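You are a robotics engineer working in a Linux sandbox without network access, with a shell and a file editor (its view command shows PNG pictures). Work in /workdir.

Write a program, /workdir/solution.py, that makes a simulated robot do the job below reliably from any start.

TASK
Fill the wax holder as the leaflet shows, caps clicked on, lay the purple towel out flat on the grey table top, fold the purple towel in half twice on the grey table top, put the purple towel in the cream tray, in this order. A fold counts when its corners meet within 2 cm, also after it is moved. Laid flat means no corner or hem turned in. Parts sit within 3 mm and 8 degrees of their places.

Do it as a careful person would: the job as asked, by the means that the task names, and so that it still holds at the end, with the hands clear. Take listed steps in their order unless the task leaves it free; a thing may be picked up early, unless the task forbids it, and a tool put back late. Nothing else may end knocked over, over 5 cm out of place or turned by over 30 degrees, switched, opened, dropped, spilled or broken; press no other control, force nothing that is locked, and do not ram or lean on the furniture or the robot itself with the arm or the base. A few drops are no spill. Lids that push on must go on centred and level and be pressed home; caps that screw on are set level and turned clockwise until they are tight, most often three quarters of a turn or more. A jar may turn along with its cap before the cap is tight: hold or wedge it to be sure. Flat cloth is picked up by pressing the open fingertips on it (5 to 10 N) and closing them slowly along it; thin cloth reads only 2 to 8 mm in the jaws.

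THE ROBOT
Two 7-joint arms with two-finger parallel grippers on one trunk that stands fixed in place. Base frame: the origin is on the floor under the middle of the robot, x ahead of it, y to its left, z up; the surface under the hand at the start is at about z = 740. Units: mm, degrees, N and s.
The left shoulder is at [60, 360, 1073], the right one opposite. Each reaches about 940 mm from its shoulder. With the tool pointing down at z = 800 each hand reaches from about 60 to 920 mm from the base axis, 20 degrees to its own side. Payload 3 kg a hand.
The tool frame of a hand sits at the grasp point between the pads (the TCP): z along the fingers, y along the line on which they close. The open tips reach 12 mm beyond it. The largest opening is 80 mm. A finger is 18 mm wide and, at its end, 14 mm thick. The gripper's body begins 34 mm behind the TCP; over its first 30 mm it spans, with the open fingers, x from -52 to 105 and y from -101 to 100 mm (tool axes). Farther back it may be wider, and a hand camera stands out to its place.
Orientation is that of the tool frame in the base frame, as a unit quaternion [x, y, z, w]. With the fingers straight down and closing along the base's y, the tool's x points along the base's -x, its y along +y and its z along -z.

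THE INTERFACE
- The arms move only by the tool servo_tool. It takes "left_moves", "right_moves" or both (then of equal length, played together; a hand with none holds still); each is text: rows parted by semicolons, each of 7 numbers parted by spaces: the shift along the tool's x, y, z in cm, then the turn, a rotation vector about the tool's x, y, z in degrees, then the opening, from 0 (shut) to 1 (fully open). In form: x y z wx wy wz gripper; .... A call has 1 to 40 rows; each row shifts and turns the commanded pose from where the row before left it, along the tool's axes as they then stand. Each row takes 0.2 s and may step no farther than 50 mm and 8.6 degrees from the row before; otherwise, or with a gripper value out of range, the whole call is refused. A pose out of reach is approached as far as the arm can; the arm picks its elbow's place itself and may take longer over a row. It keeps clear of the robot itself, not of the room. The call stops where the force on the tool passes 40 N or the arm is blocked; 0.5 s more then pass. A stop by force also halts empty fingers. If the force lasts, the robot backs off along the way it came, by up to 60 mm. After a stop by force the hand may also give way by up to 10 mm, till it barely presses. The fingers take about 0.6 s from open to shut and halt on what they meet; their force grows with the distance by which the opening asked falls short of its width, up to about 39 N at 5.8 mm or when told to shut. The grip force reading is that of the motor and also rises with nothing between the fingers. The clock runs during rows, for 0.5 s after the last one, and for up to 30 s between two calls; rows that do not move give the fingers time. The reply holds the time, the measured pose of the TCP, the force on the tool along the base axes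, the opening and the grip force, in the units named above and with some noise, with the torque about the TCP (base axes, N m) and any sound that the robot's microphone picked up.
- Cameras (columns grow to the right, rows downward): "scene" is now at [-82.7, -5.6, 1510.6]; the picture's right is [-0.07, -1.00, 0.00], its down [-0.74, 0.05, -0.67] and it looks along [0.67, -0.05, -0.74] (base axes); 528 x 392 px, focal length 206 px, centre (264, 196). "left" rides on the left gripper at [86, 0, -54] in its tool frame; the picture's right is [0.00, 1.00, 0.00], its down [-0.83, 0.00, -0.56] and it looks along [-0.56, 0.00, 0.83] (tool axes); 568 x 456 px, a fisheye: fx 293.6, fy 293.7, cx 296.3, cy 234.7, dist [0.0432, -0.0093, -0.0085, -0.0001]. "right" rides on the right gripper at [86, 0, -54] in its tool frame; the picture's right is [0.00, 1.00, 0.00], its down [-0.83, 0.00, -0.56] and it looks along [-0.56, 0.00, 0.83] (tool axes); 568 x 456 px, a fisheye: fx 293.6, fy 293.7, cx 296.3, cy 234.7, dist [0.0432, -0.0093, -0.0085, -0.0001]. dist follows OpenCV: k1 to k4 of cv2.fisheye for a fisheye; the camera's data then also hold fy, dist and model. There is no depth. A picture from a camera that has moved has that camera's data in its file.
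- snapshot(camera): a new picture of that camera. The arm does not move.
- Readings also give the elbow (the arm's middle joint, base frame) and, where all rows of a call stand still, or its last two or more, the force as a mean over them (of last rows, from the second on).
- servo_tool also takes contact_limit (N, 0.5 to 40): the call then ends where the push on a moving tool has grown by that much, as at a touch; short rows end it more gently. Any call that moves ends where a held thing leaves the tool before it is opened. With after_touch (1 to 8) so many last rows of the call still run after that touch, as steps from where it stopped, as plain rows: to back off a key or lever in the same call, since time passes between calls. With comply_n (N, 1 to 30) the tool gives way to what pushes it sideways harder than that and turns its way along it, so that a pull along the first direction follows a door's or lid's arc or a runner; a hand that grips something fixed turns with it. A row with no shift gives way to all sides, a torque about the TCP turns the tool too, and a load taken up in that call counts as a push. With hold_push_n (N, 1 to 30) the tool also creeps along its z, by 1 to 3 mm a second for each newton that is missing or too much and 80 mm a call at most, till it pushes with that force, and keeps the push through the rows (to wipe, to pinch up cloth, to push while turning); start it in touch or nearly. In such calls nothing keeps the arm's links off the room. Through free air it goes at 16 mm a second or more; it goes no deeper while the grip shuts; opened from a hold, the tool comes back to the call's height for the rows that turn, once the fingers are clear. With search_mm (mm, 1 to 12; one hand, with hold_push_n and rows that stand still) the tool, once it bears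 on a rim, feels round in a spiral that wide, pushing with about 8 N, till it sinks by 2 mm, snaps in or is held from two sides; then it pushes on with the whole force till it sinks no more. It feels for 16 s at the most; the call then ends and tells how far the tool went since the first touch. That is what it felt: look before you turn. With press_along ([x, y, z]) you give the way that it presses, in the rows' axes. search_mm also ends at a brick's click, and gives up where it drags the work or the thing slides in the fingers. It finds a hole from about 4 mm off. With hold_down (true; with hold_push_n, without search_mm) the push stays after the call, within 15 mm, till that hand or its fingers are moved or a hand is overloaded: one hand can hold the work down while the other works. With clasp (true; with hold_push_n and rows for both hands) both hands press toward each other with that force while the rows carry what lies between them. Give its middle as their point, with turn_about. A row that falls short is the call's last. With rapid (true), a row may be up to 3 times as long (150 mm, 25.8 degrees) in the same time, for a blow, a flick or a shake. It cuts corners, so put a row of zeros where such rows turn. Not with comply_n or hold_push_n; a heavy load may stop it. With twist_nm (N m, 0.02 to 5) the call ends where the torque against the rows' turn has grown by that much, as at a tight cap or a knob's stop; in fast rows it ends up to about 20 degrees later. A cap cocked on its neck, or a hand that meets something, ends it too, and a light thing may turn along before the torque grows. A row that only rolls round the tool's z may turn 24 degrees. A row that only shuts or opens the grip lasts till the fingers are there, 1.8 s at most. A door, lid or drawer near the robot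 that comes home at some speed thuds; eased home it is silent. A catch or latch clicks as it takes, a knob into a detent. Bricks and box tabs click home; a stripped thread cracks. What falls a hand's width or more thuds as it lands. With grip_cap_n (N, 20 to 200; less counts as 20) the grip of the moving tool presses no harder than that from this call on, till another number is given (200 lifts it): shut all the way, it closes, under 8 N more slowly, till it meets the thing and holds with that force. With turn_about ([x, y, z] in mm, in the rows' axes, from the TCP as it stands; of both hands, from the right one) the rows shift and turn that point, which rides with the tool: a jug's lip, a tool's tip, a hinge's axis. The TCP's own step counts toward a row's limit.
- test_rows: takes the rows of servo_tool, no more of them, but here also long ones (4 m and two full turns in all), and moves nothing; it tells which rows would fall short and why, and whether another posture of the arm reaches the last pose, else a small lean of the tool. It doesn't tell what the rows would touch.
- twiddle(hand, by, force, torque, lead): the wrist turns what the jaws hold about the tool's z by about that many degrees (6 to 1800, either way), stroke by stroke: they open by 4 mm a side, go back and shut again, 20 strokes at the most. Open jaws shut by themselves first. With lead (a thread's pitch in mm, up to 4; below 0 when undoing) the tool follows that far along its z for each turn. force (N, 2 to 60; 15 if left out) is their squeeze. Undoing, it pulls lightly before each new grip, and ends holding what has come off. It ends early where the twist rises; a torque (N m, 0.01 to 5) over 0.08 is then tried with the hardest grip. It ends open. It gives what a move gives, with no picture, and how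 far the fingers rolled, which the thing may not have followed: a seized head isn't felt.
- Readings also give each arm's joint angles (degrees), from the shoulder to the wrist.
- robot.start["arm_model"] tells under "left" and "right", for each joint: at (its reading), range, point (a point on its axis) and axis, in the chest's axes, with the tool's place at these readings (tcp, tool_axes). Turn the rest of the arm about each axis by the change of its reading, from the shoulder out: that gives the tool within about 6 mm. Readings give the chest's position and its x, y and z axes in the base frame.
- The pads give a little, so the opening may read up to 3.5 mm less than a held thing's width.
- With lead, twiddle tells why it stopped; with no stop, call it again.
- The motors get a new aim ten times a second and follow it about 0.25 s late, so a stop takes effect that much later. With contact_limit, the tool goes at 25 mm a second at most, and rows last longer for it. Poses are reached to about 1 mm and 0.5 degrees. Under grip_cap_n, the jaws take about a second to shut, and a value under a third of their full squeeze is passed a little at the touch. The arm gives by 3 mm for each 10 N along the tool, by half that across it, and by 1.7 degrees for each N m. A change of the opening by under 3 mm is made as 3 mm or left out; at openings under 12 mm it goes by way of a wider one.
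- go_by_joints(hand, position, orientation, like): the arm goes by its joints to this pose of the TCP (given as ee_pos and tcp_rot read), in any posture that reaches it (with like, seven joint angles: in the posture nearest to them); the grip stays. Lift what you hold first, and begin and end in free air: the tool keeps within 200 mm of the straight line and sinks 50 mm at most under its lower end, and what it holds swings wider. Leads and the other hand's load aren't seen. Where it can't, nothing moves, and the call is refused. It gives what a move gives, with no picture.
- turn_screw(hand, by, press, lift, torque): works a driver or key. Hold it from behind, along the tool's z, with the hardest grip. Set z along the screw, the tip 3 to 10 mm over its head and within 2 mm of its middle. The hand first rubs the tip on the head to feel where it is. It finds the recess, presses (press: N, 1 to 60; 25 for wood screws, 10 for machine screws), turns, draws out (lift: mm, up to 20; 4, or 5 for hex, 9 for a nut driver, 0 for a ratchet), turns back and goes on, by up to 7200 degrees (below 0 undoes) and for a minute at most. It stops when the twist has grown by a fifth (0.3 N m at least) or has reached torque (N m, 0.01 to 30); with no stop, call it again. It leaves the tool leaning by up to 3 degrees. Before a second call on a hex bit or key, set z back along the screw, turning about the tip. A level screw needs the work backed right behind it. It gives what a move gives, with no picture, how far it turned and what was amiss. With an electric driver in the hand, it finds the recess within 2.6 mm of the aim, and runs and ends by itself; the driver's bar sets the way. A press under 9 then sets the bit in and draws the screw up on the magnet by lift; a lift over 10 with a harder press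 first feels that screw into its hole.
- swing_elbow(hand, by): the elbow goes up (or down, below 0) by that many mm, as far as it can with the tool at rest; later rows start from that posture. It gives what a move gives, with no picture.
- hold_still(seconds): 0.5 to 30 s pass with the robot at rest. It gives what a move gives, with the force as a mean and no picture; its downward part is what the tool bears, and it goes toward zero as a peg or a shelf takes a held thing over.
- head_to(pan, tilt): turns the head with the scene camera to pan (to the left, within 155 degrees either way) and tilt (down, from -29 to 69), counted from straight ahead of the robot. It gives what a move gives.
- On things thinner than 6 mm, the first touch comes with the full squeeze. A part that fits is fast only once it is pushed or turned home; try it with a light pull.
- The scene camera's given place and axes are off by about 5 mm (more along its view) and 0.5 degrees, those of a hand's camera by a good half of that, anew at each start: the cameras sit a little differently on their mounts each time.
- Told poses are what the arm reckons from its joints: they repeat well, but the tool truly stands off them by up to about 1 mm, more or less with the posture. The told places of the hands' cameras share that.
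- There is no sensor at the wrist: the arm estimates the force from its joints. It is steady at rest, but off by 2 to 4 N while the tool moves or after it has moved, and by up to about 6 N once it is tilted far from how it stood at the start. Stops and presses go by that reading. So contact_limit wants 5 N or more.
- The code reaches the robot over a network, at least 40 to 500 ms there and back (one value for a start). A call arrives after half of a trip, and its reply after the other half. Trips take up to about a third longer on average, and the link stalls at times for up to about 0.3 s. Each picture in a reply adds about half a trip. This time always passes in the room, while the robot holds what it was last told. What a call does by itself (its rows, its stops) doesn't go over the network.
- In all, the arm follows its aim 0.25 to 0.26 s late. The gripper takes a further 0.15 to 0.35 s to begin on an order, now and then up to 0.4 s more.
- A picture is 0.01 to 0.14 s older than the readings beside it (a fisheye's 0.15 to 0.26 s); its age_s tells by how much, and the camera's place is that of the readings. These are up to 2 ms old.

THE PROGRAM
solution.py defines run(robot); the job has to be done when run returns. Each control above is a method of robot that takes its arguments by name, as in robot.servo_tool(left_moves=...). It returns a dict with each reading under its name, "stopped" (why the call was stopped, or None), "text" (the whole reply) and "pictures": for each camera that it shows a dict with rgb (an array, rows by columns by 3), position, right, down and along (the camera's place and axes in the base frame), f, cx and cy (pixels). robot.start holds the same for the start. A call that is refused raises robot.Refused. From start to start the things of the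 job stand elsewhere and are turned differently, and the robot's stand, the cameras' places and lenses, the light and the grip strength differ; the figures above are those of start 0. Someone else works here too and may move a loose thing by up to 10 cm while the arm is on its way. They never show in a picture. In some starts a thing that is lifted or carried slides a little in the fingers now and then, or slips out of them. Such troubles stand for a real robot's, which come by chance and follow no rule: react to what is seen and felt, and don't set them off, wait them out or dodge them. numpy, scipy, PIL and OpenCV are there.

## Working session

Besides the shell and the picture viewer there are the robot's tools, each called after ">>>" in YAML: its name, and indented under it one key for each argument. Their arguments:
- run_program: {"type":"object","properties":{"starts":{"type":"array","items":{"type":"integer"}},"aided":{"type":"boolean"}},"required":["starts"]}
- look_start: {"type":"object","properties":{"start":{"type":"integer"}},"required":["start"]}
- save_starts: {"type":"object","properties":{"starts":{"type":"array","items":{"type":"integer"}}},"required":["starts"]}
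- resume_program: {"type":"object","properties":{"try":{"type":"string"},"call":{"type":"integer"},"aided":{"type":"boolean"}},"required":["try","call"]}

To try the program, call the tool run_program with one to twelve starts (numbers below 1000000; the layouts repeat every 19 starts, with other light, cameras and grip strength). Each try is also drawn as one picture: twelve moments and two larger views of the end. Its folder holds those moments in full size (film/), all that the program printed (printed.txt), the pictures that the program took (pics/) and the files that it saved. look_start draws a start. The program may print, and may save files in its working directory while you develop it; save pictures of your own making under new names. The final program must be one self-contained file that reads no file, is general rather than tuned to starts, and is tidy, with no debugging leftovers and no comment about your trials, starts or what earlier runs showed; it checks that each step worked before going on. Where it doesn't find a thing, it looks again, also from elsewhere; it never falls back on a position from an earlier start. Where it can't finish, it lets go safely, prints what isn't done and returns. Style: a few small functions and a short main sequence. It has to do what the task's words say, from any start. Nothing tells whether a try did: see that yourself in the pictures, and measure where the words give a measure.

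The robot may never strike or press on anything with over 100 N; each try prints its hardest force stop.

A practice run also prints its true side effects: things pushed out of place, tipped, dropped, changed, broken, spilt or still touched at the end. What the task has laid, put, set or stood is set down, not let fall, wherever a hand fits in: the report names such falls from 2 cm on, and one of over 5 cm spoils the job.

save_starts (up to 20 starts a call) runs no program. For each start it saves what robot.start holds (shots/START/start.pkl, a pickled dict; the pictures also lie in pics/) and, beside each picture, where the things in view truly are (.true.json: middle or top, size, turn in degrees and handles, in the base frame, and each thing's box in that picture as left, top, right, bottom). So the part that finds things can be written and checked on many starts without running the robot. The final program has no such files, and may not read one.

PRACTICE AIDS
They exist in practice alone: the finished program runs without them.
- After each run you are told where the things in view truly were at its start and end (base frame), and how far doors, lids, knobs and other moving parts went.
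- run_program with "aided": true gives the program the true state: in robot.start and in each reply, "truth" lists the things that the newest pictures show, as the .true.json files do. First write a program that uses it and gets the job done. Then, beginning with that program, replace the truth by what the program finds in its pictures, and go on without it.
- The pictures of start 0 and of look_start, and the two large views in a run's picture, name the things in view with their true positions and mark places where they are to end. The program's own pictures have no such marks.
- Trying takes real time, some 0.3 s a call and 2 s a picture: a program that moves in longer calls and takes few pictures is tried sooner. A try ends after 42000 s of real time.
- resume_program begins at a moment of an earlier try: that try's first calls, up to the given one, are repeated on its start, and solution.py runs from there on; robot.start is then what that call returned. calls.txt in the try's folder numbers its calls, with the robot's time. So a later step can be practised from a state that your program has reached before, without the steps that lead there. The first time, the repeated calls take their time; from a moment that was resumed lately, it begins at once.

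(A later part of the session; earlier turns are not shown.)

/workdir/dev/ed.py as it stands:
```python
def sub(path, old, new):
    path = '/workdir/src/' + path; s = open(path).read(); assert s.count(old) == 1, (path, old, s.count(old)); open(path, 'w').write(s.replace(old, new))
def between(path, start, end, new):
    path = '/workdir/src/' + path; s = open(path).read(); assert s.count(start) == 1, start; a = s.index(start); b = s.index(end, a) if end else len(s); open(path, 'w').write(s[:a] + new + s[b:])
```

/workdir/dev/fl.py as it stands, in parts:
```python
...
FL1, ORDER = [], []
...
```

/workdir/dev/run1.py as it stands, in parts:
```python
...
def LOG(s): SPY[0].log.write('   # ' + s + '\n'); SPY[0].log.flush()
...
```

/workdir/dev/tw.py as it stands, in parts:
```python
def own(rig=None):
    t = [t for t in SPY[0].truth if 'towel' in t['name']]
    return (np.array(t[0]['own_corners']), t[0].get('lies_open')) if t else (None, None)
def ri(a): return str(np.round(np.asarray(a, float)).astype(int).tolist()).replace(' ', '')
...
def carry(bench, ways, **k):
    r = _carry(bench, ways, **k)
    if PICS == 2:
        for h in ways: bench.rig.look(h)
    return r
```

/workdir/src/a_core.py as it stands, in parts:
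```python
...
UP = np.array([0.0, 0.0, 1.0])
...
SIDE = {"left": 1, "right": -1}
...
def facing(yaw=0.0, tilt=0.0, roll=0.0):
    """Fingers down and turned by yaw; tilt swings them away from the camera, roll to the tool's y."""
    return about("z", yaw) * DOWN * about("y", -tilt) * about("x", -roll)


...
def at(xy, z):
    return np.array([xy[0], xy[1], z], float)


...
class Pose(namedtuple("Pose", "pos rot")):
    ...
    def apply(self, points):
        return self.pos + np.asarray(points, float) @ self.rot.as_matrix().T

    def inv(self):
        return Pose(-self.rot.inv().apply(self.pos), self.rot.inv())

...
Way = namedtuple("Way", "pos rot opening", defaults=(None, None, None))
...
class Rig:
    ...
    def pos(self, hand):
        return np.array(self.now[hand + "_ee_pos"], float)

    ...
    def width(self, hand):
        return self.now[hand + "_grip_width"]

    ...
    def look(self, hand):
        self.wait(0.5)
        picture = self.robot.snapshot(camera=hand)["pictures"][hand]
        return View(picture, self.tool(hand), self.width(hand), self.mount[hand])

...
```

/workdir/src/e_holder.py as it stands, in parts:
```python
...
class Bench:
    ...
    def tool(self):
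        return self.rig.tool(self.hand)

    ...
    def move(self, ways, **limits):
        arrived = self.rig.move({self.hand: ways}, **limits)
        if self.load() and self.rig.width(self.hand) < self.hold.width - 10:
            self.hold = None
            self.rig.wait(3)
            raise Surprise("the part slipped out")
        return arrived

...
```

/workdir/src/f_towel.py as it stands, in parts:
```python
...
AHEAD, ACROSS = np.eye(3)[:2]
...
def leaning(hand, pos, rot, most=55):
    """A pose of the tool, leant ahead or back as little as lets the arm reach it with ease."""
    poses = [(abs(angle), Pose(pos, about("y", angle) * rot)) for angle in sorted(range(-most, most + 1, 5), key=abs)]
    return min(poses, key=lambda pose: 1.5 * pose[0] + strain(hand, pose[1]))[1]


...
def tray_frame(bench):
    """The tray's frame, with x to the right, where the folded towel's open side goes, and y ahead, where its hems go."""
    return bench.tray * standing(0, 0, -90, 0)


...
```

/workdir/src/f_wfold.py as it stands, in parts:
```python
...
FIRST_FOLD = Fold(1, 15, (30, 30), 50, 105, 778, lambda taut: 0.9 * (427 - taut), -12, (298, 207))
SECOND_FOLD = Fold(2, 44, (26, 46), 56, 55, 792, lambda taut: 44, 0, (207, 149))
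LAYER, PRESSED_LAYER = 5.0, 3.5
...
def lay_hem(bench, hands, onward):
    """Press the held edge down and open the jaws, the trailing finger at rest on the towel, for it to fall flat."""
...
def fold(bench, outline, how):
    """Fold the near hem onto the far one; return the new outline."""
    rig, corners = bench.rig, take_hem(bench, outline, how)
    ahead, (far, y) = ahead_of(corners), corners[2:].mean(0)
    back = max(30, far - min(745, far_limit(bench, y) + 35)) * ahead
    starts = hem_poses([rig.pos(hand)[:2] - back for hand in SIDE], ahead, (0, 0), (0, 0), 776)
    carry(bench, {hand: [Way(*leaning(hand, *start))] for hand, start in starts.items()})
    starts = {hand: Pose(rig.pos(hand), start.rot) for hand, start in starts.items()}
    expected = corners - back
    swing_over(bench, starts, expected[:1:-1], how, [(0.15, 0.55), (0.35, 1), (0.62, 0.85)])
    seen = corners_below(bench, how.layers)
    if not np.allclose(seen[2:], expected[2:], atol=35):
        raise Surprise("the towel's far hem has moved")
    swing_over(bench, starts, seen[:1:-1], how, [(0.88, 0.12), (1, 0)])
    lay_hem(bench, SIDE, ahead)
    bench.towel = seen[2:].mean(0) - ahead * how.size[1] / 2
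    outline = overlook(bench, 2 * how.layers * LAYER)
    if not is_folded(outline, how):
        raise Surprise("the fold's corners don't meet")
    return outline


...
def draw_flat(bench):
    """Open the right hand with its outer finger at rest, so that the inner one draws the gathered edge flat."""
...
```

```bash
cd /workdir; cat dev/b.sh; cat dev/tw.py; cat dev/fl.py; cat dev/x5.py; cat dev/x20.py; cat dev/x18.py; cat dev/lg.sh
```

```text
cd /workdir; cat src/a_core.py src/b_things.py src/c_vision.py src/d_plan.py src/e_*.py src/f_*.py src/g_*.py dev/hook.py dev/truthy.py dev/run1.py "$@" 2>/dev/null > solution.py; python3 -c "import solution"
def own(rig=None):
    t = [t for t in SPY[0].truth if 'towel' in t['name']]
    return (np.array(t[0]['own_corners']), t[0].get('lies_open')) if t else (None, None)
def ri(a): return str(np.round(np.asarray(a, float)).astype(int).tolist()).replace(' ', '')
_ov = overlook
def overlook(bench, height=4):
    o = _ov(bench, height); c = corners_in(o); t, op = own()
    s = 'OVER d%03d seen %s sides %s area %.3f' % (SPY[0].k, ri(c), ri(sides_of(c)), cv2.contourArea(o.astype(np.float32)) / 409 / 296)
    if t is not None: s += ' own %s open %s' % (ri(t), op)
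    if t is not None: s += ' gaps %s' % ri([np.linalg.norm((t[i] - t[j])[:2]) for i in range(4) for j in range(i)])
    LOG(s)
    if LOUD: print(s)
    return o
_hp = hem_poses
def hem_poses(corners, *a):
    t, op = own(); s = '  hem %s own %s' % (ri(corners), None if t is None else ri(t)); LOG(s); return _hp(corners, *a)
trace('choose_corners', lambda a, r: [(h, '%.0f' % t.doubt, ri(t.point), ri(heading(t.outward)), m) for h, t, m in r])
trace('lies_flat', lambda a, r: r)
for n in ('pinch', 'hang', 'take_corners', 'towel_place', 'draw_nearer'): trace(n, lambda a, r: r)
def resumed(robot, folder=None):
    import glob
    folder = folder or sorted(glob.glob('../*_start%d/state.pkl' % start_no()))[0].split('/')[1]
    SPY.append(Spy(robot)); rig = Rig(SPY[0]); bench = Bench(rig)
    st = pickle.load(open('../%s/state.pkl' % folder, 'rb'))
    P = lambda p: None if p is None else Pose(p[0], Rotation.from_quat(p[1]))
    bench.corner = np.array([st[0], 600.]) if np.ndim(st[0]) == 0 else st[0]
    bench.holder, bench.leaflet, bench.tray = map(P, st[1:4]); rig.mount.update(st[4])
    for p in bench.parts: p.placed = p.snapped = True
    bench.towel = np.array([bench.corner[0] + 190, bench.tray.pos[1] + 340])
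    bench.place = towel_place(bench)
    return bench

_rel = release
def release(bench, hands, *a):
    if PICS:
        for h in hands: bench.rig.look(h)
    rig = bench.rig; LOG('REL d%03d %s' % (SPY[0].k, [(ri(rig.pos(h)), rig.width(h)) for h in hands]))
    _rel(bench, hands, *a)
PICS = False

LOUD = False
_carry = carry
def carry(bench, ways, **k):
    r = _carry(bench, ways, **k)
    if PICS == 2:
        for h in ways: bench.rig.look(h)
    return r
FL = {}
_so = swing_over
def swing_over(bench, starts, far, how, shares):
    rig = bench.rig
    if shares[0][0] < 0.2: FL['start'] = {h: rig.pos(h) for h in SIDE}; FL['w'] = [rig.width(h) for h in SIDE]
    else: FL['seen'] = far.copy(); FL['mid'] = own()[0]
    _so(bench, starts, far, how, shares)
    FL['end'] = {h: rig.pos(h) for h in SIDE}
_fold = fold
def fold(bench, outline, how):
    FL.clear(); FL['pre'] = own()[0]
    try: return _fold(bench, outline, how)
    finally:
        t = own()[0]
        if t is not None and FL.get('mid') is not None:
            pre, mid = FL['pre'], FL['mid']; s = 'F%d w%s' % (how.layers, FL['w'])
            if how.layers == 1:
                far = sorted(np.argsort(-pre[:, 0])[:2], key=lambda i: -pre[i, 1]); near = sorted(np.argsort(pre[:, 0])[:2], key=lambda i: -pre[i, 1])
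                FL1[:] = near
                side = unit((mid[far[0]] - mid[far[1]])[:2]); M = np.array([[side[1], -side[0]], side]).T
                for k, h in enumerate(SIDE):
                    f = mid[far[k], :2]
                    s += ' | %s L%.0f seen%s end%s moved%s err%s' % (h[0], ((f - FL['start'][h][:2]) @ M)[0], ri((FL['seen'][k] - f) @ M), ri((FL['end'][h][:2] - f) @ M), ri((t[far[k], :2] - f) @ M), ri((t[near[k]] - t[far[k]])[:2] @ M))
            else:
                far = np.argsort(-pre[:, 0])[:2]; near = np.argsort(pre[:, 0])[:2]
                ob, ib = sorted(far, key=lambda i: pre[i, 2]); ot, it = sorted(near, key=lambda i: pre[i, 2]); ORDER[:] = [ob, ib, it, ot]
                side = unit(FL['seen'][0] - FL['seen'][1]); M = np.array([[side[1], -side[0]], side]).T; f = mid[ob, :2]
                s += ' pre far%s near%s | L%.0f seen%s mid%s end%s moved%s | %s' % (ri((pre[ib] - pre[ob])[:2] @ M), ri((pre[it] - pre[ot])[:2] @ M), ((f - FL['start']['left'][:2]) @ M)[0], ri((FL['seen'][0] - f) @ M), ri((mid[ib, :2] - f) @ M), ri((FL['end']['left'][:2] - f) @ M), ri((t[ob, :2] - f) @ M), stack(M))
            print(s); LOG(s)
FL1, ORDER = [], []
def stack(M):
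    t = own()[0]; o = ORDER or list(np.argsort(t[:, 2]))
    return 'ib,it,ot %s max %.0f' % (ri((t[o[1:]] - t[o[0]])[:, :2] @ M), max(np.linalg.norm((t[i] - t[j])[:2]) for i in range(4) for j in range(i)))
_pit = put_in_tray
def put_in_tray(bench, outline):
    try: return _pit(bench, outline)
    finally:
        if own()[0] is not None:
            s = 'TRAY ' + stack(TRAYM(bench)); print(s); LOG(s)
def TRAYM(bench):
    x = bench.tray.rot.apply([1, 0, 0])[:2] * (1 if bench.tray.pos[0] > 520 else -1); return np.array([[-x[1], x[0]], -x]).T

_sc = gather
def gather(bench, outline):
    r = _sc(bench, outline); bench.rig.look('right'); c = corners_in(outline); a = ahead_of(c)
    s = 'SCOOP %s w %.1f z %.1f %s' % (r, bench.rig.width('right'), bench.rig.pos('right')[2], '' if own()[0] is None else stack(np.array([a, [-a[1], a[0]]]).T)); print(s); LOG(s)
    return r
_if = is_folded
def is_folded(outline, how):
    r = _if(outline, how); s = ' is_folded %s %s %.3f' % (r, ri(sides_of(corners_in(outline))), area_of(outline)); r or print(s); LOG(s); return r

def TRAYM(bench): return tray_frame(bench).rot.as_matrix()[:2, :2]
def gather(bench, outline):
    r = _sc(bench, outline); s = 'SCOOP %s w %.1f' % (r, bench.rig.width('right')); r or print(s); LOG(s); return r
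put_in_tray = _pit
_ss = see_stack
def see_stack(bench):
    import sys; o = _ss(bench); t = own()[0]; f = tray_frame(bench); p = f.inv().apply(np.insert(o, 2, 740, axis=1))[:, :2]
    if t is not None: s = ' %s %s z%s %s%s' % (sys._getframe(1).f_code.co_name[:6], stack(TRAYM(bench)), ri(t[ORDER or slice(None), 2] - t[:, 2].min())[3:-1], ri(p.min(0)), ri(p.max(0))); print(s); LOG(s)
    return o
def dump(bench, name='state.pkl'):
    tp = lambda p: None if p is None else (p.pos, p.rot.as_quat())
    pickle.dump((bench.corner, tp(bench.holder), tp(bench.leaflet), tp(bench.tray), bench.rig.mount, SPY[0].n, SPY[0].k, bench.cloth), open(name, 'wb'))
def stage(name):
    f = globals()[name]
    def g(bench, *a):
        r = f(bench, *a); s = '== %s ok call %d t%.0f' % (name, SPY[0].n, bench.rig.now['time']); print(s); LOG(s); dump(bench); return r
    globals()[name] = g
for n in ('fill_holder', 'lay_flat', 'spin'): stage(n)
_run = run
def run(robot):
    SPY.append(Spy(robot)); _run(SPY[0])
    t, op = own()
    if t is not None: print('END own', ri(t), 'gaps', ri([np.linalg.norm((t[i] - t[j])[:2]) for i in range(4) for j in range(i)]))
def run(robot):
    bench = resumed(robot); rig = bench.rig; bench.towel = (rig.pos('left') + rig.pos('right'))[:2] / 2
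    try:
        o = fold(bench, overlook(bench), FIRST_FOLD); o = spin(bench, o); print('spun', SPY[0].n)
        put_in_tray(bench, fold(bench, o, SECOND_FOLD))
    except Surprise as e: print(repr(e))
def run(robot):
    bench = resumed(robot, '097_start258'); rig = bench.rig; bench.towel = (rig.pos('left') + rig.pos('right'))[:2] / 2
    try: put_in_tray(bench, fold(bench, overlook(bench, 10), SECOND_FOLD))
    except Surprise as e: print(repr(e))
# usage: lg.sh run from to
awk -v a=$2 -v b=$3 '/^[0-9]+ /{n=$1} n>=a && n<=b' /workdir/runs/$1/log.txt | grep -v "snapshot\|hold_still\|^  hem\|# look" | sed 's/ j\[[^]]*\]//g; s/servo_tool //; s/: the force on the tool changed.*//; s/\.[0-9]//g' | cut -c1-${W:-170}
```

```bash
cd /workdir; cat dev/hook.py | head -90; for s in 323 307 309 324 329 308; do echo == $s; grep -n "hold_push_n.: 6\|hold_push_n=6\|push.*6" runs/105_start$s/log.txt | sed 's/ j\[[^]]*\]//g' | tail -2 | cut -c1-260; grep "^F[12]" runs/105_start$s/printed.txt | cut -c1-260; done
```

```text
# ================================================================ dev hooks
import os, time, pickle
VERB = False
def run_no(): return int(os.getcwd().split('/')[-1].split('_')[0])
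def start_no(): return int(os.getcwd().split('start')[-1].split('_')[0])
def r1(v): return str(np.round(np.asarray(v, float), 1).tolist()).replace(' ', '')
TRUTH = {}
class Spy:
    def __init__(s, robot): s.r = robot; s.start = robot.start; s.Refused = robot.Refused; s.n = 0; s.k = 0; s.note(robot.start); s.log = open('log.txt', 'w')
    def note(s, r):
        seen = {}; s.truth = r.get('truth') or []
        for t in r.get('truth', []) or []: seen.setdefault(t['name'], []).append(t)
        TRUTH.update(seen); s.seen = seen
    def __getattr__(s, name):
        f = getattr(s.r, name)
        def call(**kw):
            r = f(**kw); s.n += 1
            if name == 'snapshot': s.note(r)
            known = ('time', 'left_', 'right_', 'chest', 'head pan', 'left joints', 'right joints', 'stops so far')
            e = [l for l in r['text'].split('\n') if not l.startswith(known)]
            line = '%d %s %s' % (s.n, name, {k: v for k, v in kw.items() if not k.endswith('moves')})
            for h in ('left', 'right'):
                if h + '_moves' in kw and h + '_ee_pos' in r:
                    line += ' | %s n%d %s F%s w%s/%s j%s' % (h[0], kw[h + '_moves'].count(';') + 1, r1(r[h + '_ee_pos']), r1(r[h + '_contact_force']), r[h + '_grip_width'], r[h + '_gripper_force'], str(np.round(r[h + '_joint angles']).astype(int).tolist()).replace(' ', ''))
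            line += ' t%s %s' % (r.get('time'), e if name != 'snapshot' else '')
            s.log.write(line + '\n'); s.log.flush()
            if VERB: print(line)
            return r
        return call
def say(rig, *a):
    print(*a); rig.robot.log.write('   # ' + ' '.join(map(str, a)) + '\n')
== 323
622:374 servo_tool {'hold_push_n': 5} | r n4 [669.9,-425.2,774.4] F[1.1,-0.2,3.2] w13.0/24.7 t729.5 []
623:375 servo_tool {'hold_push_n': 5} | r n18 [635.0,-425.0,769.5] F[2.8,-0.2,4.1] w79.6/0.1 t733.9 []
F1 w[4.3, 2.9] | l L380 seen[3,-1] end[-41,-44] moved[0,0] err[9,-14] | r L386 seen[0,-1] end[-32,17] moved[-2,0] err[-5,-11]
F2 w[6.8, 14.4] pre far[12,-6] near[12,6] | L257 seen[6,6] mid[9,-6] end[-39,-22] moved[0,0] | ib,it,ot [[9,-7],[10,7],[-4,6]] max 18
== 307
574:348 servo_tool {'hold_push_n': 5} | r n4 [718.9,-373.8,775.0] F[-1.2,0.2,3.1] w16.5/19.0 t595.6 []
575:349 servo_tool {'hold_push_n': 5} | r n18 [684.3,-373.5,769.6] F[2.8,-1.2,5.5] w79.2/0.3 t599.8 []
F1 w[2.9, 4.6] | l L396 seen[1,2] end[-31,-40] moved[-1,1] err[8,-12] | r L380 seen[2,2] end[-36,20] moved[4,2] err[-2,-10]
F2 w[7.0, 14.4] pre far[11,-3] near[12,7] | L259 seen[5,5] mid[5,-1] end[-39,-23] moved[1,-1] | ib,it,ot [[5,5],[9,6],[-6,3]] max 16
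== 309
631:387 servo_tool {'hold_push_n': 5} | r n4 [620.7,-523.7,777.0] F[-0.5,-1.0,3.8] w13.9/35.8 t743.2 []
632:388 servo_tool {'hold_push_n': 5} | r n18 [585.3,-524.7,770.1] F[2.8,0.2,3.3] w79.7/0.1 t747.6 []
F1 w[6.0, 4.4] | l L380 seen[1,0] end[-43,-43] moved[19,-5] err[17,-17] | r L381 seen[1,0] end[-36,19] moved[3,1] err[1,-5]
F2 w[7.0, 12.8] pre far[5,1] near[17,18] | L257 seen[5,6] mid[5,0] end[-38,-22] moved[1,0] | ib,it,ot [[6,3],[8,6],[-4,-10]] max 20
== 324
867:535 servo_tool {'hold_push_n': 5} | r n4 [770.7,-375.0,776.5] F[2.8,1.3,3.3] w14.8/24.0 t1090.7 []
868:536 servo_tool {'hold_push_n': 5} | r n18 [734.9,-375.8,769.3] F[3.8,0.9,4.6] w79.6/0.0 t1095.0 []
F1 w[4.7, 4.7] | l L373 seen[3,0] end[-47,-43] moved[0,1] err[20,-16] | r L379 seen[3,0] end[-34,19] moved[-2,1] err[2,-7]
F2 w[7.0, 9.8] pre far[7,3] near[15,19] | L250 seen[11,5] mid[7,2] end[-33,-22] moved[0,0] | ib,it,ot [[7,6],[15,6],[10,-13]] max 20
== 329
956:605 servo_tool {'hold_push_n': 5} | r n4 [571.2,-325.2,777.2] F[-1.2,0.5,4.8] w13.4/19.5 t1161.1 []
957:606 servo_tool {'hold_push_n': 5} | r n18 [535.5,-325.1,772.6] F[-0.9,0.4,4.4] w79.4/0.0 t1165.3 []
F1 w[3.2, 5.4] | l L388 seen[4,1] end[-32,-41] moved[-1,1] err[0,-14] | r L381 seen[3,1] end[-31,18] moved[4,2] err[1,-10]
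F2 w[12.2, 7.0] pre far[8,0] near[14,0] | L261 seen[2,5] mid[2,-1] end[-43,-21] moved[0,0] | ib,it,ot [[2,3],[0,1],[-19,5]] max 21
== 308
1166:754 servo_tool {'hold_push_n': 5} | r n4 [720.0,-474.3,773.3] F[-1.5,-1.4,2.8] w13.8/22.6 t1734.0 []
1167:755 servo_tool {'hold_push_n': 5} | r n18 [683.9,-474.7,770.0] F[1.9,0.7,4.1] w79.5/0.1 t1738.7 []
F1 w[4.5, 4.4] | l L380 seen[1,-2] end[-41,-44] moved[0,1] err[5,-13] | r L376 seen[9,-2] end[-26,16] moved[5,-1] err[5,-5]
F2 w[6.0, 7.0] pre far[4,5] near[12,4] | L251 seen[10,6] mid[4,1] end[-34,-22] moved[3,2] | ib,it,ot [[3,2],[21,5],[-1,1]] max 22
```

```bash
cd /workdir; for s in 323 307 309 324 329 308; do echo == $s; grep -B1 -A1 "hold_push_n.: 6} | l n5" runs/105_start$s/log.txt | sed 's/ j\[[^]]*\]//g; s/servo_tool //' | cut -c1-200; done
```

```text
== 323
294 {} | l n9 [690.1,92.5,778.5] F[-0.7,-2.6,1.8] w4.3/29.7 | r n9 [698.5,-142.4,778.2] F[0.6,1.7,-0.8] w2.9/29.8 t559.2 []
295 {'hold_push_n': 6} | l n5 [690.4,93.3,773.6] F[-1.5,-2.6,2.6] w4.3/30.2 | r n5 [698.8,-141.1,767.7] F[0.8,1.5,1.2] w2.9/30.2 t561.0 []
296 {} | l n14 [722.8,92.3,863.2] F[-1.4,-0.6,2.1] w69.8/0.0 | r n14 [732.1,-143.6,856.8] F[1.9,1.3,0.8] w69.8/0.0 t564.5 []
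--
332 {} | l n6 [651.3,76.3,792.3] F[-1.0,-5.7,2.8] w6.8/25.1 | r n6 [658.9,-58.2,792.2] F[-0.7,5.5,-0.3] w14.4/28.0 t632.0 []
333 {'hold_push_n': 6} | l n5 [651.6,76.4,785.9] F[-0.7,-6.1,3.5] w6.8/24.8 | r n5 [659.3,-57.9,780.2] F[-0.5,5.0,0.0] w14.4/27.7 t633.8 []
334 {} | l n14 [683.8,79.6,876.4] F[-1.9,-2.0,-0.1] w70.6/0.1 | r n14 [687.3,-58.8,869.2] F[-0.3,0.2,0.1] w70.6/0.0 t637.4 []
== 307
268 {} | l n10 [721.0,94.0,778.9] F[1.0,-0.3,-0.2] w2.9/23.9 | r n10 [689.2,-140.9,778.5] F[-2.4,0.5,-1.7] w4.6/24.0 t437.3 []
269 {'hold_push_n': 6} | l n5 [720.9,93.5,769.4] F[1.4,-0.6,2.1] w2.9/24.6 | r n5 [689.1,-140.1,763.6] F[-0.7,-0.4,-1.1] w4.6/24.2 t438.9 []
270 {} | l n14 [754.3,93.3,859.7] F[2.0,-0.7,-2.4] w70.2/0.0 | r n14 [722.7,-140.4,854.3] F[-1.9,-1.0,-4.0] w70.1/0.0 t442.3 []
--
306 {} | l n6 [692.4,83.7,792.0] F[0.0,-3.5,0.4] w7.0/14.7 | r n6 [701.3,-50.4,791.3] F[-2.0,3.7,-1.0] w14.4/23.0 t503.9 []
307 {'hold_push_n': 6} | l n5 [693.4,83.8,783.7] F[1.5,-2.0,1.1] w7.0/15.0 | r n5 [702.5,-50.5,776.8] F[-0.4,3.1,0.9] w14.4/23.3 t505.6 []
308 {} | l n14 [723.8,88.3,873.8] F[2.0,1.7,-0.8] w70.4/0.1 | r n14 [729.8,-49.6,866.3] F[-1.1,-0.8,-0.8] w70.2/0.1 t509.0 []
== 309
307 {} | l n9 [677.4,112.0,778.4] F[0.0,-3.4,0.8] w6.0/7.3 | r n9 [685.5,-123.4,778.0] F[1.0,2.8,0.4] w4.4/39.1 t571.7 []
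308 {'hold_push_n': 6} | l n5 [677.6,111.4,768.6] F[0.1,-1.8,1.7] w6.0/6.8 | r n5 [685.6,-123.3,765.6] F[1.2,1.1,0.9] w4.4/39.0 t573.5 []
309 {} | l n14 [708.9,113.8,859.1] F[0.0,0.5,0.6] w69.9/0.0 | r n14 [718.3,-123.1,855.5] F[0.6,-0.5,-1.8] w70.2/0.2 t577.0 []
--
345 {} | l n6 [632.5,64.4,793.0] F[0.3,-4.4,1.0] w7.0/17.1 | r n6 [636.4,-72.1,791.5] F[-0.6,4.7,-0.6] w12.8/36.8 t648.7 []
346 {'hold_push_n': 6} | l n5 [632.5,64.3,783.4] F[0.4,-3.7,1.5] w7.0/17.5 | r n5 [636.3,-72.0,780.6] F[1.0,2.8,1.4] w12.8/37.0 t650.5 []
347 {} | l n14 [663.6,66.4,873.7] F[0.4,-0.4,-0.3] w70.4/0.1 | r n14 [665.1,-73.2,869.6] F[1.2,-0.7,-1.5] w70.0/0.0 t654.0 []
== 324
455 {} | l n9 [671.8,109.4,777.4] F[-0.8,-3.5,1.1] w4.7/29.3 | r n9 [688.6,-123.4,778.2] F[1.7,4.2,-1.1] w4.7/29.1 t918.4 []
456 {'hold_push_n': 6} | l n5 [672.0,109.3,771.3] F[-0.7,-3.1,0.2] w4.7/29.0 | r n5 [688.7,-122.9,762.1] F[1.7,4.8,-0.1] w4.7/29.3 t920.2 []
457 {} | l n14 [703.9,110.3,862.3] F[0.5,1.8,-1.4] w70.2/0.1 | r n14 [721.6,-124.5,851.7] F[1.5,1.2,-1.6] w69.8/0.0 t923.7 []
--
493 {} | l n6 [695.3,76.9,791.7] F[-0.9,-1.8,1.2] w6.6/21.7 | r n6 [696.7,-60.2,791.7] F[2.0,3.1,-0.7] w9.4/25.1 t993.8 []
494 {'hold_push_n': 6} | l n5 [695.8,76.2,785.9] F[0.2,-0.2,2.4] w6.6/21.2 | r n5 [697.4,-59.8,778.9] F[3.3,1.5,-0.8] w9.4/25.4 t995.6 []
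495 {} | l n14 [727.0,79.0,875.4] F[0.6,0.1,0.2] w69.4/0.1 | r n14 [727.4,-57.9,867.7] F[3.0,1.5,-1.2] w70.6/0.1 t999.1 []
== 329
525 {} | l n9 [642.2,112.3,777.6] F[-0.9,0.2,-1.2] w3.2/24.9 | r n9 [634.2,-124.8,778.9] F[-1.8,-0.7,0.1] w5.4/16.9 t997.1 []
526 {'hold_push_n': 6} | l n5 [642.6,111.4,769.1] F[0.7,-0.5,3.7] w3.2/24.8 | r n5 [634.1,-124.1,769.7] F[-1.1,-0.2,1.6] w5.4/17.4 t998.7 []
527 {} | l n14 [675.2,111.2,856.2] F[-1.6,0.2,-1.2] w70.1/0.0 | r n14 [666.0,-124.4,859.2] F[-1.7,-0.3,-0.2] w70.1/0.1 t1002.2 []
--
563 {} | l n6 [589.0,104.4,792.0] F[-1.2,-2.1,-1.2] w12.2/21.7 | r n6 [587.2,-34.3,792.4] F[-0.3,1.4,1.6] w7.0/17.7 t1068.2 []
564 {'hold_push_n': 6} | l n5 [589.7,103.8,778.6] F[-0.2,-1.7,0.4] w12.2/22.3 | r n5 [587.4,-34.4,786.7] F[-1.6,1.6,0.9] w7.0/17.5 t1069.8 []
565 {} | l n14 [617.9,104.6,868.0] F[-1.8,-1.0,-1.3] w70.1/0.2 | r n14 [618.7,-34.5,876.4] F[-1.1,0.7,1.1] w69.4/0.0 t1073.3 []
== 308
658 {} | l n9 [684.7,66.7,777.8] F[1.9,2.0,1.3] w4.5/28.9 | r n9 [694.4,-167.7,778.7] F[-2.2,-0.8,0.0] w4.4/29.5 t1510.6 []
659 {'hold_push_n': 6} | l n5 [684.8,66.0,772.3] F[2.0,2.1,1.5] w4.5/29.2 | r n5 [694.4,-167.4,766.3] F[-1.0,-1.0,1.3] w4.3/28.8 t1512.7 []
660 {} | l n14 [717.4,66.3,862.6] F[1.2,-0.5,0.5] w69.8/0.1 | r n14 [727.0,-166.6,856.0] F[-1.9,-0.1,-0.3] w70.0/0.0 t1516.7 []
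--
712 {} | l n6 [698.9,32.0,792.2] F[-0.3,-2.7,0.9] w5.9/19.7 | r n6 [696.5,-102.7,791.4] F[-4.0,0.0,-0.2] w7.0/19.6 t1624.2 []
713 {'hold_push_n': 6} | l n5 [698.6,31.8,784.0] F[-0.7,-3.0,1.4] w5.9/19.4 | r n5 [696.6,-102.9,782.9] F[-0.9,1.1,1.2] w7.0/19.7 t1626.3 []
714 {} | l n14 [730.8,34.3,873.3] F[0.1,0.0,-0.9] w69.5/0.2 | r n14 [727.9,-100.7,872.2] F[0.3,-1.2,0.4] w70.3/0.0 t1630.1 []
```

```bash
cd /workdir; cat > dev/f1s.py <<'E'
import re,glob,sys,numpy as np
lo=int(sys.argv[1])
for f in sorted(glob.glob('runs/*/printed.txt')):
    if int(f[5:8])<lo: continue
    for l in open(f):
        if l.startswith('F1'):
            m=re.findall(r'L(\d+) seen\[(.*?)\] end\[(.*?)\] moved\[(.*?)\] err\[(.*?)\]',l)
            if len(m)<2: continue
            o=[]
            for L,s,e,mv,er in m:
                e,mv,er=[np.array(eval(x)) for x in (e,mv,er)]
                o.append((int(L),er[0]+mv[0]-e[0]-(413-int(L)),e[1],er,mv))
            print(f[5:-12],'aside %3.0f'%((o[0][2]+o[1][2])/2),'L',o[0][0],o[1][0],'over %3d %3d'%(o[0][1],o[1][1]),'err',o[0][3],o[1][3],'mv',o[0][4][0],o[1][4][0])
E
python3 dev/f1s.py 60
```

```text
074_start209 aside -16 L 395 380 over   8  12 err [ -8 -24] [  4 -18] mv 0 3
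074_start209 aside -14 L 396 380 over  14   6 err [ -4 -15] [ -1 -12] mv 0 2
074_start209 aside -10 L 378 381 over  15   9 err [ 14 -14] [ -1 -12] mv 0 4
074_start211 aside -11 L 374 373 over  11   1 err [ 14 -12] [ -2 -12] mv 0 2
074_start221 aside -15 L 397 391 over  14   1 err [-10 -15] [-17 -12] mv 0 0
074_start221 aside -18 L 395 367 over   5  -1 err [-10 -19] [ 2 -8] mv -1 10
080_start229 aside -12 L 379 381 over   8  14 err [  1 -15] [ 6 -7] mv 0 5
080_start234 aside -13 L 379 379 over  10   4 err [ -4 -15] [  1 -11] mv 0 3
080_start242 aside -12 L 380 380 over  15   5 err [  6 -11] [ 0 -8] mv 0 4
080_start242 aside -16 L 379 380 over   6  14 err [ -2 -23] [11 -9] mv 0 6
083_start253 aside -13 L 379 378 over  11  11 err [ 10 -15] [  5 -14] mv 0 10
083_start253 aside -12 L 379 381 over  15   7 err [  8 -21] [  0 -10] mv 0 4
083_start253 aside -12 L 393 372 over   4  -2 err [ -5 -12] [ -3 -10] mv 0 0
083_start257 aside -13 L 380 379 over  12   2 err [ -2 -15] [ -3 -12] mv 0 1
083_start257 aside -12 L 396 396 over  15   1 err [  0 -15] [ -6 -13] mv 0 1
083_start257 aside -15 L 392 392 over  11  10 err [-15 -14] [  4 -12] mv 10 5
096_start242 aside -12 L 379 381 over  12   4 err [  3 -12] [ 0 -9] mv 0 0
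097_start230 aside -14 L 377 374 over   6  -6 err [ -3 -18] [ -5 -15] mv -2 1
097_start230 aside -16 L 378 374 over  11   5 err [  1 -18] [ 11 -11] mv 0 0
097_start249 aside -16 L 375 374 over   6  -4 err [ -2 -20] [ -5 -16] mv -1 2
097_start258 aside -15 L 379 381 over  14  10 err [  4 -18] [ -1 -18] mv -1 7
097_start258 aside -17 L 379 395 over   8  -1 err [ -2 -19] [ -6 -17] mv 0 -1
097_start259 aside -18 L 380 372 over  15  -3 err [  0 -15] [ -4 -15] mv 4 6
104_start338 aside -12 L 381 380 over   6   9 err [  4 -16] [  2 -12] mv -4 4
105_start307 aside -10 L 396 380 over  21   5 err [  8 -12] [ -2 -10] mv -1 4
105_start308 aside -14 L 380 376 over  13  -1 err [  5 -13] [ 5 -5] mv 0 5
105_start309 aside -12 L 380 381 over  46   8 err [ 17 -17] [ 1 -5] mv 19 3
105_start323 aside -14 L 380 386 over  17  -2 err [  9 -14] [ -5 -11] mv 0 -2
105_start324 aside -12 L 373 379 over  27   0 err [ 20 -16] [ 2 -7] mv 0 -2
105_start329 aside -12 L 388 381 over   6   4 err [  0 -14] [  1 -10] mv -1 4
```

```bash
cd /workdir; ls bak; for d in bak/src_*; do echo == $d; grep -A8 "^def lay_hem" $d/f_wfold.py 2>/dev/null | tail -6 | cut -c1-150; grep "^FIRST_FOLD\|^SECOND_FOLD" $d/f_wfold.py 2>/dev/null; done | tail -50; for r in 097_start258 097_start259 097_start249 083_start257; do echo == $r; grep -A1 "hold_push_n.: 6} | l n5" runs/$r/log.txt | sed 's/ j\[[^]]*\]//g; s/servo_tool //' | cut -c1-200; done
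```

```text
src_078
src_080
src_092
src_101
== bak/src_078
FIRST_FOLD = Fold(1, 15, 30, 50, 0, 7, 0, 105, 772, 0, 41, -12, (298, 207))
SECOND_FOLD = Fold(2, 18, 28, 52, 6, 8, 5.6, 55, 788, -15, 64, 0, (207, 149))
== bak/src_080
FIRST_FOLD = Fold(1, 15, 30, 50, 0, 7, 0, 105, 772, 0, 427, -13, (298, 207))
SECOND_FOLD = Fold(2, 18, 28, 52, 6, 8, 5.6, 55, 788, -15, 335, 2, (207, 149))
== bak/src_092
    rig.stay(hands, rows=5, hold_push_n=6)
    stops = [(opening, 0) for opening in (26, 37, 48, 59, 70, 70, 70, 70)] + [(70, 90)]
    rig.move({hand: [Way(rig.pos(hand) + at((opening - rig.width(hand)) / 2 * onward, lift), opening=opening)
                     for opening, lift in stops] for hand in hands}, step=15)


FIRST_FOLD = Fold(1, 15, 30, 50, 105, 772, 0, 427, -13, (298, 207))
SECOND_FOLD = Fold(2, 44, 28, 56, 55, 792, 0, 318, 0, (207, 149))
== bak/src_101
    rig.stay(hands, rows=5, hold_push_n=6)
    stops = [(opening, 0) for opening in (26, 37, 48, 59, 70, 70, 70, 70)] + [(70, 90)]
    rig.move({hand: [Way(rig.pos(hand) + at((opening - rig.width(hand)) / 2 * onward, lift), opening=opening)
                     for opening, lift in stops] for hand in hands}, step=15)


FIRST_FOLD = Fold(1, 15, (30, 30), 50, 105, 778, lambda taut: 0.9 * (427 - taut), -12, (298, 207))
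SECOND_FOLD = Fold(2, 44, (26, 46), 56, 55, 792, lambda taut: 46, 0, (207, 149))
== 097_start258
376 {'hold_push_n': 6} | l n5 [677.1,134.2,768.8] F[0.8,-0.8,1.2] w4.5/33.0 | r n5 [688.8,-103.0,769.9] F[-0.6,0.7,2.3] w4.5/33.1 t685.9 []
377 {} | l n14 [709.9,133.9,857.8] F[-1.8,-1.3,-1.2] w70.3/0.0 | r n14 [721.1,-103.6,859.3] F[0.5,-0.3,-0.2] w69.7/0.0 t689.3 []
--
414 {'hold_push_n': 6} | l n5 [700.7,93.6,780.4] F[0.1,-6.6,3.3] w5.3/23.7 | r n5 [691.1,-57.6,780.0] F[1.7,6.8,1.6] w7.0/20.7 t753.3 []
415 {} | l n14 [732.4,96.7,868.4] F[0.2,1.2,-1.7] w70.6/0.1 | r n14 [722.3,-59.9,868.5] F[-0.2,-1.1,-1.6] w70.3/0.0 t756.8 []
--
567 {'hold_push_n': 6} | l n5 [678.2,145.0,770.1] F[1.6,2.2,0.9] w3.1/32.8 | r n5 [718.3,-89.9,764.5] F[-1.2,0.8,0.1] w3.9/7.1 t1035.1 []
568 {} | l n14 [711.1,145.9,860.4] F[0.0,-0.2,-2.8] w70.3/0.1 | r n14 [751.2,-90.8,854.1] F[-0.2,-0.7,-1.8] w70.0/0.1 t1038.6 []
--
605 {'hold_push_n': 6} | l n5 [680.7,118.5,778.0] F[-1.7,2.4,1.1] w6.7/20.5 | r n5 [696.6,-33.9,779.8] F[-0.1,0.5,0.9] w13.7/32.5 t1103.6 []
606 {} | l n14 [711.4,123.3,868.5] F[-0.8,1.7,-0.4] w70.0/0.0 | r n14 [723.6,-31.2,870.9] F[-0.2,0.1,-1.1] w69.4/0.0 t1107.2 []
== 097_start259
529 {'hold_push_n': 6} | l n5 [571.4,30.3,767.6] F[0.2,3.6,0.4] w4.6/36.0 | r n5 [573.4,-206.6,770.5] F[1.1,-0.4,1.8] w4.2/35.6 t950.2 []
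530 {} | l n14 [604.7,30.7,857.0] F[-0.6,2.5,-1.3] w70.4/0.1 | r n14 [605.8,-206.9,860.3] F[1.7,-1.6,-0.5] w70.0/0.1 t953.6 []
--
570 {'hold_push_n': 6} | l n5 [547.9,-35.5,783.1] F[-0.4,-0.2,0.6] w6.4/27.2 | r n5 [532.7,-186.6,784.0] F[2.3,2.2,0.8] w7.1/19.7 t1030.4 []
571 {} | l n14 [579.5,-34.2,872.6] F[1.1,3.0,-2.0] w70.0/0.1 | r n14 [562.6,-186.8,873.9] F[0.4,-1.0,-1.2] w70.1/0.0 t1034.0 []
== 097_start249
368 {'hold_push_n': 6} | l n5 [534.2,91.8,765.2] F[-0.7,0.1,-1.8] w4.5/23.5 | r n5 [543.6,-142.3,767.8] F[-1.7,-1.0,0.8] w4.5/24.3 t678.5 []
369 {} | l n14 [566.0,92.1,855.7] F[-0.3,-0.5,-2.5] w70.2/0.1 | r n14 [575.2,-143.2,857.4] F[-0.3,0.3,1.3] w69.6/0.0 t682.0 []
--
408 {'hold_push_n': 6} | l n5 [501.8,77.1,778.9] F[-1.3,-1.6,-0.6] w6.9/24.6 | r n5 [509.7,-77.3,783.1] F[-1.7,0.5,1.4] w6.9/24.1 t758.5 []
409 {} | l n14 [534.1,79.3,867.9] F[-3.5,0.3,-1.3] w69.9/0.1 | r n14 [541.0,-77.1,872.1] F[-0.2,-0.5,0.4] w69.6/0.1 t762.0 []
== 083_start257
```

```bash
cd /workdir; cp -r src bak/src_105; PYTHONPATH=dev python3 - <<'E'
from ed import *
between('f_wfold.py','def lay_hem','def is_folded','''def lay_hem(rig, onward):
    """Open the jaws, the trailing finger at rest on the towel, for the hem to fall flat.

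    The hands set off late and slowly, so as not to drag the hem while the jaws lag.
    """
    stops = [(min(20 + 4 * row, 72), 2 * max(row - 2, 0), 0) for row in range(18)] + [(72, 30, 90)]
    rig.move({hand: [Way(rig.pos(hand) + at(by * onward, lift), opening=opening) for opening, by, lift in stops]
              for hand in SIDE}, step=15)


''')
sub('f_wfold.py','lay_hem(bench, SIDE, ahead)','rig.move({hand: [Way(rig.pos(hand) - 16 * UP)] for hand in SIDE}, step=6)\n    lay_hem(rig, ahead)')
sub('f_wfold.py','lambda taut: 0.9 * (427 - taut), -12,','lambda taut: 0.9 * (416 - taut), -13,')
sub('f_wfold.py','55, 792, lambda taut: 44,','55, 790, lambda taut: 36,')
E
grep -n "lay_hem" src/*.py; sed -n '/^def lay_hem/,/^def fold/p' src/f_wfold.py
cat > dev/tr.py <<'E'
def TR(bench, tag):
    bench.rig.look('right'); t = own()[0]
    if t is None: print(' ', tag, 'unseen'); return
    p = bench.rig.tool('right').inv().apply(t[ORDER]); s = '  %s %s w%.0f' % (tag, ri(p), bench.rig.width('right')); print(s); LOG(s)
def lay_in_tray(bench):
    frame, start = tray_frame(bench), bench.rig.pos("right")
    lift = [Way(at(start - inward * AHEAD, z)) for inward, z in ((5, 805), (60, 905), (120, 990))]
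    lay = [Way(*leaning("right", at(frame.apply([40, 105 - inward, 0]), z), frame.rot * facing(180)))
           for inward, z in ((170, 990), (170, 905), (110, 850), (50, 805), (0, 776))]
    TR(bench, 'grip'); carry(bench, {"right": lift + lay[:1]}, turn=6); TR(bench, 'hang'); carry(bench, {"right": lay[1:]}, turn=6); TR(bench, 'laid')
    draw_flat(bench)
    bench.towel = bench.tray.pos[:2]
E
sh dev/b.sh dev/tw.py dev/fl.py dev/tr.py dev/x20.py
```

```text
src/f_wfold.py:90:def lay_hem(rig, onward):
src/f_wfold.py:121:    lay_hem(rig, ahead)
def lay_hem(rig, onward):
    """Open the jaws, the trailing finger at rest on the towel, for the hem to fall flat.

    The hands set off late and slowly, so as not to drag the hem while the jaws lag.
    """
    stops = [(min(20 + 4 * row, 72), 2 * max(row - 2, 0), 0) for row in range(18)] + [(72, 30, 90)]
    rig.move({hand: [Way(rig.pos(hand) + at(by * onward, lift), opening=opening) for opening, by, lift in stops]
              for hand in SIDE}, step=15)


def is_folded(outline, how):
    """Whether an outline has the size that a true fold leaves, and is about as full."""
    sides = np.sort(sides_of(corners_in(outline)))
    return area_of(outline) > 0.46 / how.layers and np.allclose(sides, sorted(how.size * 2), atol=14)


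def fold(bench, outline, how):
```

>>> resume_program:
  try: "105_start323"
  call: 276
  aided: true

```text
start 323: the program ran to its end; ended at 797 s after 130 calls; force stops 0; side effects: none; picture: runs/106_start323/film.png
truly, at the start (base frame, mm): wooden holder middle [481.0, 319.0, 757.0], turned -90.0 degrees; yellow wax cartridge middle [759.0, 122.0, 800.0], turned 152.0 degrees; pink wax cartridge middle [592.0, 348.0, 800.0], turned -95.0 degrees; green oil bottle middle [751.0, 357.0, 788.0], turned -103.0 degrees; blue talc shaker middle [667.0, 192.0, 780.0], turned 85.0 degrees; cartridge cap middle [614.0, 282.0, 753.0], turned -4.0 degrees; cartridge cap middle [600.0, 142.0, 753.0], turned -19.0 degrees; talc cap middle [625.0, 460.0, 748.0], turned -159.0 degrees; purple towel middle [575.0, -109.0, 766.0], its own corners [[517.0, -181.0, 743.0], [609.0, -105.0, 742.0], [653.0, 21.0, 756.0], [438.0, -98.0, 744.0]], 27% lying open; grey table top top [760.0, -50.0, 740.0], turned -90.0 degrees; cream tray inside top [565.0, -385.0, 744.0], turned -90.0 degrees; cream tray middle [565.0, -385.0, 754.0], turned -90.0 degrees
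truly, at the end (base frame, mm): wooden holder middle [481.0, 319.0, 757.0], turned -90.0 degrees; yellow wax cartridge middle [514.0, 355.0, 806.0], turned 90.0 degrees; pink wax cartridge middle [514.0, 284.0, 806.0], turned -90.0 degrees; green oil bottle middle [455.0, 354.0, 794.0], turned -58.0 degrees; blue talc shaker middle [456.0, 282.0, 786.0], turned -176.0 degrees; cartridge cap middle [514.0, 284.0, 859.0], turned 90.0 degrees; cartridge cap middle [514.0, 355.0, 859.0], turned -90.0 degrees; talc cap middle [456.0, 282.0, 825.0], turned -27.0 degrees; purple towel middle [599.0, -428.0, 757.0], its own corners [[686.0, -485.0, 747.0], [694.0, -488.0, 781.0], [696.0, -497.0, 753.0], [696.0, -494.0, 747.0]], 24% lying open; grey table top top [760.0, -50.0, 740.0], turned -90.0 degrees; cream tray inside top [565.0, -385.0, 744.0], turned -90.0 degrees; cream tray middle [565.0, -385.0, 754.0], turned -90.0 degrees
F1 w[4.3, 3.2] | l L380 seen[2,-1] end[-33,-44] moved[-1,-1] err[10,-14] | r L381 seen[1,0] end[-26,18] moved[9,3] err[3,-13]
spun 44
F2 w[6.1, 7.2] pre far[12,3] near[14,11] | L254 seen[9,5] mid[10,3] end[-28,-24] moved[-1,-1] | ib,it,ot [[11,3],[23,5],[9,-5]] max 24
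 turn_t ib,it,ot [[11,3],[21,6],[5,-6]] max 22 z4,8,26 [-346,-103][-178,103]
 square ib,it,ot [[9,3],[9,5],[1,-5]] max 13 z2,8,39 [-266,-113][-119,100]
  grip [[36,-13,12],[49,-19,3],[53,-15,-15],[41,5,-44]] w15
  hang [[36,-14,14],[49,-17,8],[55,-14,-6],[43,2,-40]] w14
  laid [[35,-14,13],[49,-17,7],[54,-13,-7],[43,3,-41]] w14
 put_in ib,it,ot [[10,13],[18,14],[1,9]] max 23 z2,8,25 [-60,-108][103,102]
 square ib,it,ot [[10,11],[19,10],[1,11]] max 21 z0,7,25 [-61,-67][104,138]
 square ib,it,ot [[9,10],[12,10],[3,8]] max 16 z0,6,34 [-34,-70][113,138]
```

>>> resume_program:
  try: "105_start309"
  call: 289
  aided: true

```text
start 309: the program ran to its end; ended at 808 s after 130 calls; force stops 0; side effects: none; picture: runs/107_start309/film.png
truly, at the start (base frame, mm): wooden holder middle [491.0, 291.0, 757.0], turned -64.0 degrees; yellow wax cartridge middle [608.0, 157.0, 800.0], turned -6.0 degrees; pink wax cartridge middle [742.0, 62.0, 800.0], turned -97.0 degrees; green oil bottle middle [549.0, 69.0, 788.0], turned 17.0 degrees; blue talc shaker middle [415.0, 141.0, 780.0], turned -137.0 degrees; cartridge cap middle [674.0, 79.0, 753.0], turned -85.0 degrees; cartridge cap middle [629.0, 361.0, 753.0], turned 85.0 degrees; talc cap middle [808.0, 328.0, 748.0], turned -159.0 degrees; purple towel middle [550.0, -185.0, 767.0], its own corners [[502.0, -264.0, 743.0], [585.0, -186.0, 743.0], [636.0, -62.0, 755.0], [419.0, -161.0, 745.0]], 26% lying open; grey table top top [710.0, -150.0, 740.0], turned -90.0 degrees; cream tray inside top [515.0, -485.0, 744.0], turned -90.0 degrees; cream tray middle [515.0, -485.0, 754.0], turned -90.0 degrees
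truly, at the end (base frame, mm): wooden holder middle [492.0, 291.0, 757.0], turned -64.0 degrees; yellow wax cartridge middle [505.0, 338.0, 806.0], turned -64.0 degrees; pink wax cartridge middle [538.0, 273.0, 806.0], turned -64.0 degrees; green oil bottle middle [453.0, 313.0, 794.0], turned 115.0 degrees; blue talc shaker middle [486.0, 247.0, 786.0], turned -44.0 degrees; cartridge cap middle [505.0, 338.0, 859.0], turned -64.0 degrees; cartridge cap middle [538.0, 273.0, 859.0], turned 116.0 degrees; talc cap middle [486.0, 247.0, 825.0], turned -55.0 degrees; purple towel middle [544.0, -526.0, 758.0], its own corners [[637.0, -581.0, 747.0], [623.0, -595.0, 775.0], [647.0, -597.0, 753.0], [647.0, -597.0, 747.0]], 24% lying open; grey table top top [710.0, -150.0, 740.0], turned -90.0 degrees; cream tray inside top [515.0, -485.0, 744.0], turned -90.0 degrees; cream tray middle [515.0, -485.0, 754.0], turned -90.0 degrees
F1 w[6.5, 4.4] | l L379 seen[1,1] end[-37,-44] moved[6,-2] err[28,-23] | r L380 seen[1,-1] end[-26,17] moved[-2,1] err[9,-12]
spun 44
F2 w[6.5, 12.8] pre far[12,8] near[22,29] | L253 seen[12,4] mid[12,8] end[-24,-22] moved[0,1] | ib,it,ot [[12,9],[16,9],[11,-19]] max 28
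 turn_t ib,it,ot [[13,9],[19,10],[14,-20]] max 30 z3,12,31 [-343,-104][-178,108]
 square ib,it,ot [[15,6],[17,6],[10,-22]] max 29 z3,12,31 [-282,-123][-120,105]
  grip [[30,-8,7],[36,-21,3],[41,-23,-15],[31,28,-31]] w15
  hang [[30,-8,10],[37,-21,8],[41,-24,-5],[30,29,-30]] w14
  laid [[29,-9,10],[36,-22,9],[42,-24,-5],[30,29,-30]] w14
 put_in ib,it,ot [[18,8],[21,8],[13,-13]] max 22 z0,7,28 [-66,-108][90,111]
 square ib,it,ot [[18,9],[21,9],[14,-12]] max 23 z0,7,28 [-67,-71][90,136]
 square ib,it,ot [[16,10],[16,10],[14,-14]] max 24 z0,6,28 [-33,-79][114,137]
```

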